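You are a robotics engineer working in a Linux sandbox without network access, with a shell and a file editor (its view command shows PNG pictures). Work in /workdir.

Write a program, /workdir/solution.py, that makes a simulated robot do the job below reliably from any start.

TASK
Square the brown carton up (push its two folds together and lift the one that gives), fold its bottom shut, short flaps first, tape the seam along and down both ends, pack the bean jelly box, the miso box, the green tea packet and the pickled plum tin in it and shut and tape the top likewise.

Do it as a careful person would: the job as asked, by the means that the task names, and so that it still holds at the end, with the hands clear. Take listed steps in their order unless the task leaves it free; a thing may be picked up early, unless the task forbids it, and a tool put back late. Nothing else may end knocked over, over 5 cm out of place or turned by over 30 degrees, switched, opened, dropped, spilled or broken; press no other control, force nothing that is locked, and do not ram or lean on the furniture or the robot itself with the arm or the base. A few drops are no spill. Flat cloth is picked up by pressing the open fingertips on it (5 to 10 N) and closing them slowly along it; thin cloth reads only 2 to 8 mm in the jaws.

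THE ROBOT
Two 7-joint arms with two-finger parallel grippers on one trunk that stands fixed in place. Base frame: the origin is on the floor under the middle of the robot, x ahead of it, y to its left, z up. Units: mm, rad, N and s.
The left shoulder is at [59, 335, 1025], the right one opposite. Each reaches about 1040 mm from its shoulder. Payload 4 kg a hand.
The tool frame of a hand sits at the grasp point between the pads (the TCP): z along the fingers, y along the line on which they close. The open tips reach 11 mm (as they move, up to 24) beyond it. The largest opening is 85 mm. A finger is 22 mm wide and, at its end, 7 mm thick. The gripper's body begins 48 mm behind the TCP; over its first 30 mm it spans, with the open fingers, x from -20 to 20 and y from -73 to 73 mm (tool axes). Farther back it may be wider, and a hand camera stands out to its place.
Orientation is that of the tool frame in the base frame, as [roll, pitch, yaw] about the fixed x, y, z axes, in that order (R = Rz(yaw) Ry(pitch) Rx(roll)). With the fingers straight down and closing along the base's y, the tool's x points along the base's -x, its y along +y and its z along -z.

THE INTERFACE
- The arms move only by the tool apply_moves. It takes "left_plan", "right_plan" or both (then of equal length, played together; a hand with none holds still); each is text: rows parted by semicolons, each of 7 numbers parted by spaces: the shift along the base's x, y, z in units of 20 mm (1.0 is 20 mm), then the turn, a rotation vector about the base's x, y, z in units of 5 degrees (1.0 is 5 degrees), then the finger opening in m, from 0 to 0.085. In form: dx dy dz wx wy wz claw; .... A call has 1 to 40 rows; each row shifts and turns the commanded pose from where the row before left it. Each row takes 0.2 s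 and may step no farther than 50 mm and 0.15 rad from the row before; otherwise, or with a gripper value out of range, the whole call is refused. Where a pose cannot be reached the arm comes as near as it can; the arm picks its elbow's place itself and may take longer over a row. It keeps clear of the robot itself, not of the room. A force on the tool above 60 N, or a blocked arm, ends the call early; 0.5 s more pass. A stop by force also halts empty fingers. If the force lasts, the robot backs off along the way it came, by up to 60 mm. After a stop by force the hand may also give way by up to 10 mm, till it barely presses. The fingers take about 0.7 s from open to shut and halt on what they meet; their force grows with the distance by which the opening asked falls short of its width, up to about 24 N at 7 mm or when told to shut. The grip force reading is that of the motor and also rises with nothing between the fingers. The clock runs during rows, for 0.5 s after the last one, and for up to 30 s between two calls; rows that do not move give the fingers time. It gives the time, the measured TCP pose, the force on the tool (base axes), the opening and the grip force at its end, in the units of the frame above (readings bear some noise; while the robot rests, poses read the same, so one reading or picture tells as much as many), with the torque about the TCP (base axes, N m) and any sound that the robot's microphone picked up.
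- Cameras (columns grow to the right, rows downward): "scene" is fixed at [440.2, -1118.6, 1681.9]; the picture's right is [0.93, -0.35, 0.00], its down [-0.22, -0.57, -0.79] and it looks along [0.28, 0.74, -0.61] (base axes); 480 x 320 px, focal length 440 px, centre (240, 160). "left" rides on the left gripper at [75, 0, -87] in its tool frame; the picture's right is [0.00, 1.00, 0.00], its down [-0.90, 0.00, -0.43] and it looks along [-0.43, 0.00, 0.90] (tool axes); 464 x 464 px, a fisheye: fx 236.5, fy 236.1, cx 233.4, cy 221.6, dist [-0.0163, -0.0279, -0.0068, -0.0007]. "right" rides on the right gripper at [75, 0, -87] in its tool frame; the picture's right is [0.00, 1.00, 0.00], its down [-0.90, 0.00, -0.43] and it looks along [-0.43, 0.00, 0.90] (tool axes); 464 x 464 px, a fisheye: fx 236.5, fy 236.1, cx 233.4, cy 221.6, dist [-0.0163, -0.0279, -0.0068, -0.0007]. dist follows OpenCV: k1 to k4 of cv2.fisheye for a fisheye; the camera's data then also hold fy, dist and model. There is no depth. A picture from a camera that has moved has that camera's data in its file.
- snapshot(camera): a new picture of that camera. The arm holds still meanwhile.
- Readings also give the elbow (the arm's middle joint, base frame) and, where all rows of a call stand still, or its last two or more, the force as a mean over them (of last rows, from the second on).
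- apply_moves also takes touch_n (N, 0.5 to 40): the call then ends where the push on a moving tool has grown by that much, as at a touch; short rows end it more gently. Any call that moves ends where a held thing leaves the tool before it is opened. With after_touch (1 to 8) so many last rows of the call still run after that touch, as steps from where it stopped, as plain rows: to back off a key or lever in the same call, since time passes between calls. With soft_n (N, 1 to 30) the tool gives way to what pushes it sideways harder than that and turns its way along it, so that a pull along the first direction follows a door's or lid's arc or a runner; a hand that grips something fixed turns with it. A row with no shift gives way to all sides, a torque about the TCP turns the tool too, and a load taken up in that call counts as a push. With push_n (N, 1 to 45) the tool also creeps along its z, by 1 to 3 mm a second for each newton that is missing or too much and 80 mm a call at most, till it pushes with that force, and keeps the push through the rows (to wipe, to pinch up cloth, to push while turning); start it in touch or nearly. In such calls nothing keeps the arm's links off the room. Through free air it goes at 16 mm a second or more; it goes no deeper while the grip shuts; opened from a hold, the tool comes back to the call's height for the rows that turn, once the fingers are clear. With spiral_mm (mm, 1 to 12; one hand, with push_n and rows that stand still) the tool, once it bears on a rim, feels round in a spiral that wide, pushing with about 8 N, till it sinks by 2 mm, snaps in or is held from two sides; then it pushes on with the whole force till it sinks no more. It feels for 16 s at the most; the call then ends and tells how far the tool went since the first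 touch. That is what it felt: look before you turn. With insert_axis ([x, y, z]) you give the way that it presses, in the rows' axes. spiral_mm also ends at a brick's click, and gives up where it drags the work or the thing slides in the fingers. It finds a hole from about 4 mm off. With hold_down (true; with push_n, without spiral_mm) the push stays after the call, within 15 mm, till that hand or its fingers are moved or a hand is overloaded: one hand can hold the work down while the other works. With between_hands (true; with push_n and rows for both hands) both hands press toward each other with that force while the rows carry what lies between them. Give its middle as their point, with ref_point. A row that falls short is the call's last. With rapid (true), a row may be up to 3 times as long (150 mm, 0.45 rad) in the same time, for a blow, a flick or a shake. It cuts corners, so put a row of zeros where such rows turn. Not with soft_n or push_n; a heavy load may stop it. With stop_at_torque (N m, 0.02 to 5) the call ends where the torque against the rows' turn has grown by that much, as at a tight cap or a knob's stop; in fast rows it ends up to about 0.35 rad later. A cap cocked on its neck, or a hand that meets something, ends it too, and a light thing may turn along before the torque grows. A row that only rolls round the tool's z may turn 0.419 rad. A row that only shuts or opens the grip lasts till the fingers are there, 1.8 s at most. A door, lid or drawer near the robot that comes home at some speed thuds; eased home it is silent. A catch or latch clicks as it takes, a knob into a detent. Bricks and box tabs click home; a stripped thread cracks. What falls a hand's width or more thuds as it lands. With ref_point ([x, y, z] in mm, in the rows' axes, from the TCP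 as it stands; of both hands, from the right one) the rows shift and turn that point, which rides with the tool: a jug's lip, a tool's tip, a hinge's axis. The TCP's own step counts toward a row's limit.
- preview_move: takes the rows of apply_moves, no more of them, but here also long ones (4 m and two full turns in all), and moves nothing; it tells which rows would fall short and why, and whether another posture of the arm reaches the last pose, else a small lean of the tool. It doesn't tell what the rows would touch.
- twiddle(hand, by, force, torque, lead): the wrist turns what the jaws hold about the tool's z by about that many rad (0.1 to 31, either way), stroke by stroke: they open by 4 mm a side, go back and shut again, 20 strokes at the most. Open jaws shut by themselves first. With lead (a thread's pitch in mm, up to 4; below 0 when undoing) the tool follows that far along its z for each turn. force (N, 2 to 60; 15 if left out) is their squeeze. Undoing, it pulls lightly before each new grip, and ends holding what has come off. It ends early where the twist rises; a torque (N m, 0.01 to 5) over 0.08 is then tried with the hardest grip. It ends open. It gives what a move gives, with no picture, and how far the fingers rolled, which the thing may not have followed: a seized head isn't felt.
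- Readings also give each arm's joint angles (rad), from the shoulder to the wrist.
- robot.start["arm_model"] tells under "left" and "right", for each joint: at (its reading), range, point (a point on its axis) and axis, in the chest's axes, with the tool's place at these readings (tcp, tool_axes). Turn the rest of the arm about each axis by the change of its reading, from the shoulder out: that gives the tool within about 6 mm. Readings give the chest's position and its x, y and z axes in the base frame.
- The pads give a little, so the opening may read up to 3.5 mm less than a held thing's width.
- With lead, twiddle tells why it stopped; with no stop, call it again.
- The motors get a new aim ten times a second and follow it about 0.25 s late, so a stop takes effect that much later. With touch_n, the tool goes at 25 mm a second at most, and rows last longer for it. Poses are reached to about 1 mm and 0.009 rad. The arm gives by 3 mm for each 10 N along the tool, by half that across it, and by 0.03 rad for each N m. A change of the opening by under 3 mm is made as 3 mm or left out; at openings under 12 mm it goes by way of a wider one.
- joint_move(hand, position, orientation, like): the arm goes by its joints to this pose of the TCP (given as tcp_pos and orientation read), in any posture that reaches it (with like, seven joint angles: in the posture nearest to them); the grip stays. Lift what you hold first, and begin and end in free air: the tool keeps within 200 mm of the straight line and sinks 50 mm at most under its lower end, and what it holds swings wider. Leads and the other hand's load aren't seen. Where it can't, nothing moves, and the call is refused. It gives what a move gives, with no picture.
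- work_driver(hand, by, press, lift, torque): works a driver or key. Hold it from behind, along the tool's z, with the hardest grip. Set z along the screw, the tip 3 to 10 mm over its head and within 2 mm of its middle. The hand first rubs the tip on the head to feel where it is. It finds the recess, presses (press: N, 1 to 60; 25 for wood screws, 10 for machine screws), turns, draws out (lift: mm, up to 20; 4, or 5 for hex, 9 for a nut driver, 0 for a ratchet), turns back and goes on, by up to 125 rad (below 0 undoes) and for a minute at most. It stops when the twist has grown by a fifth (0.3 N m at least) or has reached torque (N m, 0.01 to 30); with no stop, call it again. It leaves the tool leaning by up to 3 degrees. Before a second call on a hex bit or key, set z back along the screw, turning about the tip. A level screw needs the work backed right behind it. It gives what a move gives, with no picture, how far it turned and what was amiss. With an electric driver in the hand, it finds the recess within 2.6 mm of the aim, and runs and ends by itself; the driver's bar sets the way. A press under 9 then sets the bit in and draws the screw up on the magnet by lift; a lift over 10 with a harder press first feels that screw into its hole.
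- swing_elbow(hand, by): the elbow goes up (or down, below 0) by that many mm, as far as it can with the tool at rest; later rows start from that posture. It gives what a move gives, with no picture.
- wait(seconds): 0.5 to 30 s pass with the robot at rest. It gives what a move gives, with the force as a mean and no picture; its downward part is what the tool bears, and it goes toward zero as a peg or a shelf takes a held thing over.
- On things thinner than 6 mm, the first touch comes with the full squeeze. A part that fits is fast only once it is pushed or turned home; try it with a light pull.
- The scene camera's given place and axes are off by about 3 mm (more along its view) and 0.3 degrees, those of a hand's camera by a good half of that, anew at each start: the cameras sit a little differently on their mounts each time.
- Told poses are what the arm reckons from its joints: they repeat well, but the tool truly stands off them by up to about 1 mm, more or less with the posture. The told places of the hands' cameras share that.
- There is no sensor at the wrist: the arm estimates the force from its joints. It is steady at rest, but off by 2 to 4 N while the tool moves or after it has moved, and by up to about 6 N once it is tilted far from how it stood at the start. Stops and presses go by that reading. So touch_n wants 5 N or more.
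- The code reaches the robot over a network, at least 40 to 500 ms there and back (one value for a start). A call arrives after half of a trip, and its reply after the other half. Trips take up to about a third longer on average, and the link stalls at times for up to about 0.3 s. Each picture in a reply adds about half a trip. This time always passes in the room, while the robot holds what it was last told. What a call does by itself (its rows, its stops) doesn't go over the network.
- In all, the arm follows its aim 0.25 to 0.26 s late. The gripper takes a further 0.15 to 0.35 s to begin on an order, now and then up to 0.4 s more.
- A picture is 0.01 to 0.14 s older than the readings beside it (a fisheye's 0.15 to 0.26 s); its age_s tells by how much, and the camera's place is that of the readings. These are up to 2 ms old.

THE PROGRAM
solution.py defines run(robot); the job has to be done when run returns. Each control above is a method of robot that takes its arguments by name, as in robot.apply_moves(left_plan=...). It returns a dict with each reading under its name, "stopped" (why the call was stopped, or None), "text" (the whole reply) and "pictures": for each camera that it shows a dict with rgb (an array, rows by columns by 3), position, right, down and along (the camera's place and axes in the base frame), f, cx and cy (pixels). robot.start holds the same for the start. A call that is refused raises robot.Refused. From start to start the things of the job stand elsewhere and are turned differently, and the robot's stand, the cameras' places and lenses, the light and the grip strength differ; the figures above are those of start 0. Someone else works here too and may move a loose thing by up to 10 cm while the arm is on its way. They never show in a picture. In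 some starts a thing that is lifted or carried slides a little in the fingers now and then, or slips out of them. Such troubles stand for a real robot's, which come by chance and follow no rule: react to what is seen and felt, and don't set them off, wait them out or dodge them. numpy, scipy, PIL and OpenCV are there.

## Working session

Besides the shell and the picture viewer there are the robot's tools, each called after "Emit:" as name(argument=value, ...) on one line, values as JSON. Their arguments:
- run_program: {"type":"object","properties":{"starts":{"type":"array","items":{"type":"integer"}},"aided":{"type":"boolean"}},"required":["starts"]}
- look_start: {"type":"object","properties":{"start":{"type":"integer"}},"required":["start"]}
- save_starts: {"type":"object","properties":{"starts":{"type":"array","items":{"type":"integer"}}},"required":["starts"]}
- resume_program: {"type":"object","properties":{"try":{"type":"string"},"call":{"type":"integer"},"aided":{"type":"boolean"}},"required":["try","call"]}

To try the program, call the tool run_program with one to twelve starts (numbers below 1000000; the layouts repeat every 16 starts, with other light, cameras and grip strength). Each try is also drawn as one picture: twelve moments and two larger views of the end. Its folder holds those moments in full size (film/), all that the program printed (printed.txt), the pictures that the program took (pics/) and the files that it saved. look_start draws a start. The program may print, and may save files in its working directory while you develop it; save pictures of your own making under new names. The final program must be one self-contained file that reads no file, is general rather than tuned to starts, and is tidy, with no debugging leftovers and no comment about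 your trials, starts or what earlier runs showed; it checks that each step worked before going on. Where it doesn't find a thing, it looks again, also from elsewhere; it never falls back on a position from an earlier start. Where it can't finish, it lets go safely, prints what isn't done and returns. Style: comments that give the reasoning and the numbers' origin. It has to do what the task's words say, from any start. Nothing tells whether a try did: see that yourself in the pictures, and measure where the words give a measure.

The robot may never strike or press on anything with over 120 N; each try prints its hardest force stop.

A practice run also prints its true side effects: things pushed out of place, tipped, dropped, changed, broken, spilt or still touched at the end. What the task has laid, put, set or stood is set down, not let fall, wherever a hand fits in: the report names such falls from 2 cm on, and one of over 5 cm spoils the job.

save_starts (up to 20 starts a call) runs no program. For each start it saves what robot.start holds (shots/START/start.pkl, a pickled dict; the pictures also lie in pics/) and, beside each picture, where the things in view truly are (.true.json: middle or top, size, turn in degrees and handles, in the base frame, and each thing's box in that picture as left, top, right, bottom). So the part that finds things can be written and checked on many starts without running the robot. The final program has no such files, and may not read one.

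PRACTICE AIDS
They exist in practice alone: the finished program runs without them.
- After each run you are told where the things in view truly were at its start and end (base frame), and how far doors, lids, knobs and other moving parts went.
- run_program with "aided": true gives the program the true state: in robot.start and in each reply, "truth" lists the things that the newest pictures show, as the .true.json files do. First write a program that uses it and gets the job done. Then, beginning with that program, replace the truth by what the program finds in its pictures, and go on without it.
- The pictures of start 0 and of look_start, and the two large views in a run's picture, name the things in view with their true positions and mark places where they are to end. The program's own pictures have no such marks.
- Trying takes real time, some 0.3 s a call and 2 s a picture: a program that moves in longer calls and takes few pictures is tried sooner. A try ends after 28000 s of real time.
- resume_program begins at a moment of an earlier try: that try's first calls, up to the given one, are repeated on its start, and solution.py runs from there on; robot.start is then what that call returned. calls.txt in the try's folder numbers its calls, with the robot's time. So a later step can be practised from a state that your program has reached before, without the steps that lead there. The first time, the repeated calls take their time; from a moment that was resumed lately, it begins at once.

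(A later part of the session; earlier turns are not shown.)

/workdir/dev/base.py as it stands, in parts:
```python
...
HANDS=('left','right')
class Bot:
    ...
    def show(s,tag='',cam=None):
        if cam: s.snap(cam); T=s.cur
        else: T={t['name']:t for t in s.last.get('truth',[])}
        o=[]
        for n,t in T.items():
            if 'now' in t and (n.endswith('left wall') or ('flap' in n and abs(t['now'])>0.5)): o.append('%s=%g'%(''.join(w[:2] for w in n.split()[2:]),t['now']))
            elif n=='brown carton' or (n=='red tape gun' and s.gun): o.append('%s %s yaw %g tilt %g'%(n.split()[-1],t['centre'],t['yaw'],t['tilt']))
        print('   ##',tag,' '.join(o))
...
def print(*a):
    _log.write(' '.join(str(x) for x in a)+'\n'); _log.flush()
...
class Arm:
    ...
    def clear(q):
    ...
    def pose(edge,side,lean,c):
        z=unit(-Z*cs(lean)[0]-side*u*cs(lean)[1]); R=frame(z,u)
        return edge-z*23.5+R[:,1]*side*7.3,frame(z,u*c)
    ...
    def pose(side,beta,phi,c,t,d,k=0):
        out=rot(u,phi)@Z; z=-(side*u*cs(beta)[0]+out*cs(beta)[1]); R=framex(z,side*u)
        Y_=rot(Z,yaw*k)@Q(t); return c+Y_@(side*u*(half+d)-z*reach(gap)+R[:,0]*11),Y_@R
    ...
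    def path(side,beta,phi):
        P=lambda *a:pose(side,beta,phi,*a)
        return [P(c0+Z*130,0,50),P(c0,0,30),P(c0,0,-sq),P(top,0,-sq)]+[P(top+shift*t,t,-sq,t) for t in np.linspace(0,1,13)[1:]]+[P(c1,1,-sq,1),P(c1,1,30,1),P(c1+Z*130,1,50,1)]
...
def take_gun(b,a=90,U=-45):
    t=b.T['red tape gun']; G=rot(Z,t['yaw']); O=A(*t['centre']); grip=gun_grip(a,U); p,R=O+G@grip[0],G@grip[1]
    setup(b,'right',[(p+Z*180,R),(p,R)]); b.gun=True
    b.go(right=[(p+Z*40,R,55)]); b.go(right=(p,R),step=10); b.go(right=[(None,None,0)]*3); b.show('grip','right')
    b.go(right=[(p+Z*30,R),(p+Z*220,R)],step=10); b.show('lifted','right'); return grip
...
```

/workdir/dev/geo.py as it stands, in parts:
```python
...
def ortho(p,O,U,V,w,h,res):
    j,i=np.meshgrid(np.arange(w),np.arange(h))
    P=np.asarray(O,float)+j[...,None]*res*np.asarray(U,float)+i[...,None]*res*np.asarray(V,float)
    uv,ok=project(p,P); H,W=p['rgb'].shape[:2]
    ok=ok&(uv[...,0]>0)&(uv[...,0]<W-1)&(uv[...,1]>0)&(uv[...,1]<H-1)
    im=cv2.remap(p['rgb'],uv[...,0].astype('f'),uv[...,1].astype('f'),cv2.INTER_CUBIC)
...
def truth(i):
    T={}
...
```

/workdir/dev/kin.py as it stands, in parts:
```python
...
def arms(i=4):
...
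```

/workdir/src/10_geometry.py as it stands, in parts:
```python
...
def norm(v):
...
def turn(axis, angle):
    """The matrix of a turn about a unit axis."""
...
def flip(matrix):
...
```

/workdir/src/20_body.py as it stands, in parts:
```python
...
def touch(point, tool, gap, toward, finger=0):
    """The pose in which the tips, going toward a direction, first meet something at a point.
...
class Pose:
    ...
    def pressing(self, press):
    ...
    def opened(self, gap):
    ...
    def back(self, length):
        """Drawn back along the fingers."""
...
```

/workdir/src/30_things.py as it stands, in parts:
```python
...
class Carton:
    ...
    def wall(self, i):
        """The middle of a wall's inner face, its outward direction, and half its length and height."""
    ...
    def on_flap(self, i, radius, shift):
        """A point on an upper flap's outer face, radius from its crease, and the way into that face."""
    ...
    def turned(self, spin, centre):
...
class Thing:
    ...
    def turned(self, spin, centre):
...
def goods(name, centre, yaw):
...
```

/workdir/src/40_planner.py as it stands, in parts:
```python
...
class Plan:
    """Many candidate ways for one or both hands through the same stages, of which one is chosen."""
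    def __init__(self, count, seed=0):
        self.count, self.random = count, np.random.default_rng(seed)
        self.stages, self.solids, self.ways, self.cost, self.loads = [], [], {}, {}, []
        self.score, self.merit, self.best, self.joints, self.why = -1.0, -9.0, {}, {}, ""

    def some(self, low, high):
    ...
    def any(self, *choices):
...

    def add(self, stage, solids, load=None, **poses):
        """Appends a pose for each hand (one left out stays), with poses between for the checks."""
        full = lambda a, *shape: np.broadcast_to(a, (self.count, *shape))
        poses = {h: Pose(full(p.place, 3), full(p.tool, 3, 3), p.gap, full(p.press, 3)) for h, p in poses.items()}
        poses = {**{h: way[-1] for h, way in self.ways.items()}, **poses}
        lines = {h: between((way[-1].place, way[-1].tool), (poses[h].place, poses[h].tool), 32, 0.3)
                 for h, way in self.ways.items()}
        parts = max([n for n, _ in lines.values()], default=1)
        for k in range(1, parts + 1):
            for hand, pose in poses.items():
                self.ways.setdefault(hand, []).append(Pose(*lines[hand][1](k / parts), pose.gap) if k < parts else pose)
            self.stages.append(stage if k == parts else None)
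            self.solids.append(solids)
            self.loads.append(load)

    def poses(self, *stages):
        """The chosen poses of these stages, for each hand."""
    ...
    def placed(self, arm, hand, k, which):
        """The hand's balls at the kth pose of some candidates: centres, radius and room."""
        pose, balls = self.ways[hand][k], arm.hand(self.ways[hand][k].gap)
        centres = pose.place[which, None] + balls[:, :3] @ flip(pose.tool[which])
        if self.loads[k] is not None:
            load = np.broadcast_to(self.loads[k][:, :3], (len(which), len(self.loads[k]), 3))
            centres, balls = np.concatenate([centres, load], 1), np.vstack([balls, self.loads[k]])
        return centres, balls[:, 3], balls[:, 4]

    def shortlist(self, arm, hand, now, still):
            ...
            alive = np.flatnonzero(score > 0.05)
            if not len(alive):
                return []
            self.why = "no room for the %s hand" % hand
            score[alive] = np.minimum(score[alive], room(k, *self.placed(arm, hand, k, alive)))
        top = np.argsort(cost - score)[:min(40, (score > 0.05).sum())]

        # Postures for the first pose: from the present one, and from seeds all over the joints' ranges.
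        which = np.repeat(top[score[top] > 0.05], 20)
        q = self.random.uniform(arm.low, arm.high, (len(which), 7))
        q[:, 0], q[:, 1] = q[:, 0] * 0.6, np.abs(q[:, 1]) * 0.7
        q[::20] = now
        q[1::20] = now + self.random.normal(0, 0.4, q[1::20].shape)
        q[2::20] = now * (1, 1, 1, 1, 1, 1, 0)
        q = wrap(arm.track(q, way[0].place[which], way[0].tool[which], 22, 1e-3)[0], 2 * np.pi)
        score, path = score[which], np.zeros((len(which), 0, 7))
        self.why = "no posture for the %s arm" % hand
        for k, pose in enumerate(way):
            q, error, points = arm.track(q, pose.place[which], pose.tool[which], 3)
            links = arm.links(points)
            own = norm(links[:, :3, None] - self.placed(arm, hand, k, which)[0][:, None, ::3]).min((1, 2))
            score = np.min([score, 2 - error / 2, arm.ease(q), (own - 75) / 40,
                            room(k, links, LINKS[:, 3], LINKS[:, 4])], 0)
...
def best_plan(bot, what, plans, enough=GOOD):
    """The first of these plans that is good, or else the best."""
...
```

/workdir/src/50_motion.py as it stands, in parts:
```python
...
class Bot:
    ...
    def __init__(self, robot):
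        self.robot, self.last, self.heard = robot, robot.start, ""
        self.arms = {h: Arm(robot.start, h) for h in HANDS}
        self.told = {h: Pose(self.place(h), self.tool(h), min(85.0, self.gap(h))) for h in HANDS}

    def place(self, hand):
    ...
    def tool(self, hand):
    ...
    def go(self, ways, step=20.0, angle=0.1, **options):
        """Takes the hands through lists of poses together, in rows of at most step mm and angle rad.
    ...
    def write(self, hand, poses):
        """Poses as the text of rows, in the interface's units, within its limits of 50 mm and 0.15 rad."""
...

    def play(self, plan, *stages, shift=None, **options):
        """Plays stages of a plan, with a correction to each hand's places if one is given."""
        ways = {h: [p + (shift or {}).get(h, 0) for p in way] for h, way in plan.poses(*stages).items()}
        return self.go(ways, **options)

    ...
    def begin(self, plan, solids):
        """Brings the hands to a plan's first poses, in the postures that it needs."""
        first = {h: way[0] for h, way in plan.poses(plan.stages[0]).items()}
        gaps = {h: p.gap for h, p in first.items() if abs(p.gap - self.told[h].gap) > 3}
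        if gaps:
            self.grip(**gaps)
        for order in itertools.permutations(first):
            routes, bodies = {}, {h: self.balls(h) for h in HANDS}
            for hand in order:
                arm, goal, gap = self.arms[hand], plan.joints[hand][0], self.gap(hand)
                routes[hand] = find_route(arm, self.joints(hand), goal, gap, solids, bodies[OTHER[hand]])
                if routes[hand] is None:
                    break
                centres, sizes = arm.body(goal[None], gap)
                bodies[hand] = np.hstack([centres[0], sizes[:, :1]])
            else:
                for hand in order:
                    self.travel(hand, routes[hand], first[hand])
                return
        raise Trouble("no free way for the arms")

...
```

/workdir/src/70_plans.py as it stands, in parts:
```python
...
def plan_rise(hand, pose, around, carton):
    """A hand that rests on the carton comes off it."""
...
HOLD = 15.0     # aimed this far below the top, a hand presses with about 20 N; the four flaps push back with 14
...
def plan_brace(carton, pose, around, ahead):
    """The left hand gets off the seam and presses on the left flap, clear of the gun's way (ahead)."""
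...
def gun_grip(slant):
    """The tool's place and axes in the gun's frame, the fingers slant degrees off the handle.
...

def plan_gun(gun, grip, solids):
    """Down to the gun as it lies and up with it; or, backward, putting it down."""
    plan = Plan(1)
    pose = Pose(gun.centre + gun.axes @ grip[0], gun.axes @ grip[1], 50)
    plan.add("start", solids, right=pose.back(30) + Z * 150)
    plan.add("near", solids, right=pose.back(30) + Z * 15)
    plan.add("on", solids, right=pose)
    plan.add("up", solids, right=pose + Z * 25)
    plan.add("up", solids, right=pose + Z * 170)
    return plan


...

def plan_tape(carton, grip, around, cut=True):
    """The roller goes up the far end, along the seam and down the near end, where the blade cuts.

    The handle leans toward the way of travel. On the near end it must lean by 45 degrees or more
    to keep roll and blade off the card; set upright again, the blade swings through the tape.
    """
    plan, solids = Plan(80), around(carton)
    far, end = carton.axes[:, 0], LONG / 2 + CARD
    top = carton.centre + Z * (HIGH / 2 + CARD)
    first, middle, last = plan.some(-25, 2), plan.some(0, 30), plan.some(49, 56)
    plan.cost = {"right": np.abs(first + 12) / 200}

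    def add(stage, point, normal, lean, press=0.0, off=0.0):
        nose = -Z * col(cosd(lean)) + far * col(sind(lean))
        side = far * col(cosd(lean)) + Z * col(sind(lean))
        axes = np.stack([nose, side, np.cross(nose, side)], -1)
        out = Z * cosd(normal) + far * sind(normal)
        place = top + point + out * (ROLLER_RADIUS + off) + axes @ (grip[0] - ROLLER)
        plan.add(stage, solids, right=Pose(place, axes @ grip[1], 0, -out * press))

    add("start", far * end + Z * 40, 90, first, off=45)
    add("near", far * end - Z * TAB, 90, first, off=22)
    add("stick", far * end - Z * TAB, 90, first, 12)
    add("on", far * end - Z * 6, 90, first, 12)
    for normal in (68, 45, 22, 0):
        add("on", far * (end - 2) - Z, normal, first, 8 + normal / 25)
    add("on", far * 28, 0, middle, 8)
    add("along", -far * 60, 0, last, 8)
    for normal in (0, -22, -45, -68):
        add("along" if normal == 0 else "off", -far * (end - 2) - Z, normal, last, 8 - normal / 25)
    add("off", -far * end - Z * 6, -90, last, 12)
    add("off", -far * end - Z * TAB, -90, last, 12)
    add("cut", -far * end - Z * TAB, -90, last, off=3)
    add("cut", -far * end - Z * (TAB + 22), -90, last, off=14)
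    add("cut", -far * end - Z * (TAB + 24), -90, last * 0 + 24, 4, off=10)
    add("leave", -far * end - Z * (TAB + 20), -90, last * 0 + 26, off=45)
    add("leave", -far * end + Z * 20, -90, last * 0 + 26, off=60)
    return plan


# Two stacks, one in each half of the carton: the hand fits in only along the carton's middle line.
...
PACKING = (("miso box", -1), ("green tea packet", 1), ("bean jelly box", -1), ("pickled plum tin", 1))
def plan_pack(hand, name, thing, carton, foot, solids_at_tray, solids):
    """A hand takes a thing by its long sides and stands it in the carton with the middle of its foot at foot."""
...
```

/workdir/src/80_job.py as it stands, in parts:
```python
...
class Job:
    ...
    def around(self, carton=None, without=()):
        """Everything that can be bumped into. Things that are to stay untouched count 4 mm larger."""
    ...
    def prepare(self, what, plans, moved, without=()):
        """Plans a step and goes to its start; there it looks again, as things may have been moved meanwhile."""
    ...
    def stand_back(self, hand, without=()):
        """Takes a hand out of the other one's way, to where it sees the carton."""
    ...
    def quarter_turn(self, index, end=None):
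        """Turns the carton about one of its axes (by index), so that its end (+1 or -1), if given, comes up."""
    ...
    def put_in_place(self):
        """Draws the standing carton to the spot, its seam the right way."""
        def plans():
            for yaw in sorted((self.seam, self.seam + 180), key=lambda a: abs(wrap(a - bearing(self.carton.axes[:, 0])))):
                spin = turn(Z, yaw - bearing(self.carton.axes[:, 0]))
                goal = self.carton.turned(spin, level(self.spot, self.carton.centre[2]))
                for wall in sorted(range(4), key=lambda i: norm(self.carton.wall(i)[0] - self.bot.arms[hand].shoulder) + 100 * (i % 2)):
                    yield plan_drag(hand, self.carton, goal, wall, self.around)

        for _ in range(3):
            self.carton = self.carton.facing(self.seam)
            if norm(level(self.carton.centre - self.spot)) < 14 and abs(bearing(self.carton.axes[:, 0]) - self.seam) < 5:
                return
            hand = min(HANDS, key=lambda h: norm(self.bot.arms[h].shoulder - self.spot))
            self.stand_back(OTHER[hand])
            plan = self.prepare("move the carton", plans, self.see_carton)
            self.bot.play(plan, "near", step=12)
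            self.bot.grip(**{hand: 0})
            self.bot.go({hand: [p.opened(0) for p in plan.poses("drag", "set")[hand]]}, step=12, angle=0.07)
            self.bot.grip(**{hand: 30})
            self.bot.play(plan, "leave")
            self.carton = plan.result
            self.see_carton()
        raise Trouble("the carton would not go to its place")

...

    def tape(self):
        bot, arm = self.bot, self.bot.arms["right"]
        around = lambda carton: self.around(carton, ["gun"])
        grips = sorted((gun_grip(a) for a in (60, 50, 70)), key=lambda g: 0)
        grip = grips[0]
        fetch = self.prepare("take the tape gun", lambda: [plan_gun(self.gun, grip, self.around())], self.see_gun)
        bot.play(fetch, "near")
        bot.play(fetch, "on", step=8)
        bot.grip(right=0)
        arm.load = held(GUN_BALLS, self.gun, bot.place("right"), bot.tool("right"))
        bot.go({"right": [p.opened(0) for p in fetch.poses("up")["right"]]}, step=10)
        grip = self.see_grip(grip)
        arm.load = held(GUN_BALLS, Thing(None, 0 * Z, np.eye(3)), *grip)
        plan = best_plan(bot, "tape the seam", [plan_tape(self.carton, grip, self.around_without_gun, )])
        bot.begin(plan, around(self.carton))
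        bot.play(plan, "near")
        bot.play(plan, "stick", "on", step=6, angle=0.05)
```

```bash
cd /workdir/src && python3 - <<'E'
import re
def sub(f,a,b,n=1):
    s=open(f).read(); assert a in s,(f,a); open(f,'w').write(s.replace(a,b) if n==0 else s.replace(a,b,n))
sub('40_planner.py','''        self.stages, self.solids, self.ways, self.cost, self.loads = [], [], {}, {}, []
''','''        self.stages, self.solids, self.ways, self.cost = [], [], {}, {}
        self.busy = ()      # hands that are at work already, and so must go on from their present posture
''')
sub('40_planner.py','def add(self, stage, solids, load=None, **poses)','def add(self, stage, solids, **poses)')
sub('40_planner.py','            self.loads.append(load)\n','')
sub('40_planner.py','''        centres = pose.place[which, None] + balls[:, :3] @ flip(pose.tool[which])
        if self.loads[k] is not None:
            load = np.broadcast_to(self.loads[k][:, :3], (len(which), len(self.loads[k]), 3))
            centres, balls = np.concatenate([centres, load], 1), np.vstack([balls, self.loads[k]])
        return centres, balls[:, 3], balls[:, 4]''','''        return pose.place[which, None] + balls[:, :3] @ flip(pose.tool[which]), balls[:, 3], balls[:, 4]''')
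sub('40_planner.py','''        which = np.repeat(top[score[top] > 0.05], 20)
''','''        top = top[score[top] > 0.05]
        if not len(top):
            return []
        seeds = 1 if hand in self.busy else max(20, 120 // len(top))
        which = np.repeat(top, seeds)
''')
sub('40_planner.py','''        q[::20] = now
        q[1::20] = now + self.random.normal(0, 0.4, q[1::20].shape)
        q[2::20] = now * (1, 1, 1, 1, 1, 1, 0)
''','''        for k in range(min(seeds, 5)):
            q[k::seeds] = now + self.random.normal(0, 0.15 * k, (len(top), 7))
''')
sub('50_motion.py','''        self.arms = {h''','''        self.carrying = set()
        self.arms = {h''')
sub('50_motion.py','''r"stopped in.*?row (\\d+)", text)
                if "left the tool" not in text or not row or any(len(self.arms[h].load) for h in ways):''','''r"stopped in row (\\d+) \\((\\w+) hand\\): the held thing left", text)
                if not row or row.group(2) in self.carrying:''')
sub('50_motion.py','''    def play(self, plan, *stages, shift=None, **options):
        """Plays stages of a plan, with a correction to each hand's places if one is given."""
        ways = {h: [p + (shift or {}).get(h, 0) for p in way] for h, way in plan.poses(*stages).items()}
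''','''    def play(self, plan, *stages, shift=None, gap=None, **options):
        """Plays stages of a plan; if given, with a correction to each hand's places or with another opening."""
        ways = {h: [(p if gap is None else p.opened(gap)) + (shift or {}).get(h, 0) for p in way]
                for h, way in plan.poses(*stages).items()}
''')
sub('50_motion.py','''plan.poses(plan.stages[0]).items()}''','''plan.poses(plan.stages[0]).items() if h not in plan.busy}''')
s=open('70_plans.py').read()
s=re.sub(r'def plan_rise.*?\n\n\n','',s,flags=re.S); s=re.sub(r'def plan_brace.*?\n\n\n','',s,flags=re.S)
open('70_plans.py','w').write(s)
sub('70_plans.py','def plan_tape(carton, grip, around, cut=True):','def plan_tape(carton, grip, holding, solids):')
sub('70_plans.py','''    to keep roll and blade off the card; set upright again, the blade swings through the tape.
    """
    plan, solids = Plan(80), around(carton)
''','''    to keep roll and blade off the card; set upright again, the blade swings through the tape.
    The left hand, holding, keeps both flaps down till 80 mm of tape do so; then it makes way
    and presses beside the seam, which keeps the carton from sliding.
    """
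    plan = Plan(160)
    plan.busy = ("left",)
''')
sub('70_plans.py','''    def add(stage, point, normal, lean, press=0.0, off=0.0):''','''    point, into = carton.on_flap(2, plan.some(14, 24), far * col(plan.some(-45, 45)))
    brace = touch(point, turn(Z, plan.some(-40, 8)) @ holding.tool, 0, into)

    def add(stage, point, normal, lean, press=0.0, off=0.0, **left):''')
sub('70_plans.py','0, -out * press))','0, -out * press), **left)')
sub('70_plans.py','first, off=45)','first, off=45, left=holding.pressing(-Z * HOLD))')
sub('70_plans.py','''    add("along", -far * 60''','''    plan.add("make way", solids, left=holding + Z * 16)
    plan.add("make way", solids, left=brace + Z * 16)
    plan.add("brace", solids, left=brace.pressing(-Z * HOLD))
    add("along", -far * 60''')
sub('70_plans.py','''last * 0 + 26, off=60)
''','''last * 0 + 26, off=60)
    plan.add("let go", solids, left=brace + Z * 25)
    plan.add("let go", solids, left=brace.back(70) + Z * 70)
''')
s=open('80_job.py').read(); s=s[:s.index('    def tape(self):')]
s=s.replace('''self.bot.go({hand: [p.opened(0) for p in plan.poses("drag", "set")[hand]]}, step=12, angle=0.07)''','''self.bot.play(plan, "drag", "set", gap=0, step=12, angle=0.07)''')
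s+='''    def take_gun(self):
        bot = self.bot
        grips = [gun_grip(slant) for slant in (60, 50, 70)]

        def tapings():
            for grip in grips:
                self.hold_gun(grip)
                plan = plan_tape(self.carton, grip, self.holding, self.around(without=["gun"]))
                plan.result = grip
                yield plan

        grip = best_plan(bot, "tape the seam", tapings()).result
        self.hold_gun(None)
        plan = self.prepare("take the tape gun", lambda: [plan_gun(self.gun, grip, self.around())], self.see_gun)
        bot.play(plan, "near")
        bot.play(plan, "on", step=8)
        bot.grip(right=0)
        self.hold_gun(grip)
        bot.carrying.add("right")
        bot.play(plan, "up", gap=0, step=10)
        self.see_grip()

    def hold_gun(self, grip):
        """Notes how the right hand holds the gun (the tool's place and axes in the gun's frame), or that it doesn't."""
        self.grip = grip
        self.bot.arms["right"].load = (np.zeros((0, 5)) if grip is None
                                       else np.hstack([(GUN_BALLS[:, :3] - grip[0]) @ grip[1], GUN_BALLS[:, 3:]]))

    def tape(self):
        bot, solids = self.bot, self.around(without=["gun"])
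        plan = self.prepare("tape the seam", lambda: [plan_tape(self.carton, self.grip, self.holding, solids)],
                            self.see_grip, ["gun"])
        bot.play(plan, "near")
        bot.play(plan, "stick", "on", step=6, angle=0.05)
        bot.play(plan, "make way", step=12)
        bot.play(plan, "brace", step=6)
        bot.play(plan, "along", "off", step=7, angle=0.05)
        bot.play(plan, "cut", step=4, angle=0.05)
        bot.play(plan, "leave", step=10)
        bot.play(plan, "let go")

    def put_gun_back(self):
        bot = self.bot
        self.see_grip()
        self.stand_back("left", ["gun"])
        grip, solids = self.grip, self.around(without=["gun"])
        self.hold_gun(None)
        plan = best_plan(bot, "put the tape gun back", [plan_gun(self.gun, grip, solids, 0)])
        self.hold_gun(grip)
        bot.begin(plan, solids)
        lying = plan.poses("on")["right"][0]
        bot.go({"right": [lying + Z * 15]})
        bot.go({"right": [lying + Z * -2]}, step=3)
        bot.carrying.clear()
        self.hold_gun(None)
        bot.grip(right=50)
        bot.go({"right": [p.opened(50) for p in plan.poses("start", "near")["right"][::-1]]})

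    def pack(self, name, half):
        bot = self.bot
        hands = sorted(HANDS, key=lambda h: norm(bot.arms[h].shoulder - self.goods[name].centre))

        def plans():
            carton = self.carton
            below = [t.centre[2] + GOODS[n][2] / 2 for n, t in self.packed.items() if t.centre[0] * half > 0]
            foot = carton.centre + carton.axes[:, 0] * half * 46 + Z * max(below, default=SUNK - HIGH / 2)
            yield plan_pack(hands[0], name, self.goods[name], carton, foot, self.around(without=["tray"]), self.around(without=[name]))

        hand = hands[0]
        self.stand_back(OTHER[hand])
        plan = self.prepare("pack the " + name, plans, lambda: self.see_goods(name) | self.see_carton())
        bot.play(plan, "near", step=12)
        bot.grip(**{hand: 0})
        bot.carrying.add(hand)
        bot.play(plan, "lift", "carry", gap=0, step=18)
        bot.play(plan, "in", gap=0, step=10)
        bot.play(plan, "down", gap=0, step=3)
        bot.carrying.clear()
        bot.grip(**{hand: GOODS[name][1] + 9})
        bot.play(plan, "leave", step=15)
        del self.goods[name]
        self.packed[name] = plan.result.turned(self.carton.axes.T, (plan.result.centre - self.carton.centre) @ self.carton.axes)

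    def steps(self):
        seal = lambda end: [("shut the " + end, self.shut), ("take the tape gun", self.take_gun),
                            ("tape the " + end, self.tape), ("put the tape gun back", self.put_gun_back)]
        return ([("find the things", self.survey), ("choose where to work", self.choose_spot),
                 ("bring the carton within reach", self.bring_within_reach), ("square the carton", self.square),
                 ("stand the carton bottom up", lambda: self.quarter_turn(0, -1)), ("put it in place", self.put_in_place)]
                + seal("bottom")
                + [("turn the carton on its end", lambda: self.quarter_turn(1)),
                   ("turn the carton upright", lambda: self.quarter_turn(1, -1)), ("put it in place", self.put_in_place)]
                + [("pack the " + name, lambda name=name, half=half: self.pack(name, half)) for name, half in PACKING]
                + [("put it in place", self.put_in_place)] + seal("top"))
'''
open('80_job.py','w').write(s)
sub('70_plans.py','def plan_gun(gun, grip, solids):','def plan_gun(gun, grip, solids, gap=50):')
sub('70_plans.py','gun.axes @ grip[1], 50)','gun.axes @ grip[1], gap)')
E
cd /workdir; cat > dev/room.py <<'E'
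# rough table frames (dev truth): fit from start pictures
import sys; sys.path.insert(0,'/workdir/dev')
from geo import *
out={}; ims=[]
for i in range(16):
    res=5; W=H=440; O=np.array([1500,1100,740.]); acc=np.zeros((H,W,2)); cnt=np.zeros((H,W)); show=None
    for cam in('scene','left','right'):
        p=load(f'/workdir/shots/{i}/pics/000_{cam}.png'); im,ok=ortho(p,O,[0,-1,0],[-1,0,0],W,H,res); f=cv2.GaussianBlur(im.astype('f'),(0,0),1)+8
        ok=cv2.erode((ok&(im.max(2)>0)).astype('u1'),np.ones((7,7)))>0
        w=np.log(f[...,0]/f[...,2]); w=np.clip(w,.2,.65)
        g=np.dstack([-cv2.Sobel(w,-1,0,1),-cv2.Sobel(w,-1,1,0)])/8; acc+=g*ok[...,None]; cnt+=ok
        if cam=='scene': show=im
    g=acc/np.maximum(cnt,1)[...,None]; best=(-1,)
    T=truth(i); m=np.array(T['miso box']['centre'])[:2]
    for th in np.arange(-55,56,1.):
        d=np.array([np.cos(np.radians(th)),np.sin(np.radians(th))]); l=np.array([-d[1],d[0]])
        a,b=np.meshgrid(np.arange(-350,600,res),np.arange(-700,500,res),indexing='ij'); P=m+a[...,None]*d+b[...,None]*l
        G=cv2.remap(g.astype('f'),((O[1]-P[...,1])/res).astype('f'),((O[0]-P[...,0])/res).astype('f'),cv2.INTER_LINEAR)
        front=np.clip(G@d,-.03,.03)[:65].sum(1); wall=np.clip(-G@l,-.03,.03)[40:,165:].sum(0)
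        s=front.max()+wall.max()
        if s>best[0]: best=(s,th,m+d*a[front.argmax(),0]+l*b[0,165+wall.argmax()],d,l)
    s,th,c,d,l=best; out[i]=(c.round().tolist(),th); print(i,round(s,1),th,c.round())
    px=lambda P:(int((O[1]-P[1])/res),int((O[0]-P[0])/res))
    cv2.line(show,px(c),px(c+d*800),(255,0,0)); cv2.line(show,px(c),px(c-l*1300),(255,0,0)); ims.append(show[40:340])
json.dump(out,open('/workdir/dev/rooms.json','w'))
Image.fromarray(np.vstack([np.hstack(ims[k:k+4]) for k in(0,4,8,12)])).save('/workdir/tmp/m.png')
E
python3 dev/room.py
```

```text
0 9.5 0.0 [491. 484.]
1 8.1 0.0 [491. 485.]
2 8.8 -1.0 [501. 493.]
3 8.7 -45.0 [692. -78.]
4 8.4 -1.0 [499. 589.]
5 9.2 -1.0 [496. 492.]
6 8.5 -1.0 [501. 492.]
7 8.5 -1.0 [504. 503.]
8 6.7 -45.0 [667. -28.]
9 8.5 0.0 [487. 494.]
10 6.9 44.0 [ 49. 656.]
11 6.8 45.0 [ 72. 688.]
12 8.9 -45.0 [663. -38.]
13 6.6 43.0 [ 77. 644.]
14 9.6 0.0 [492. 490.]
15 7.9 -1.0 [503. 512.]
```

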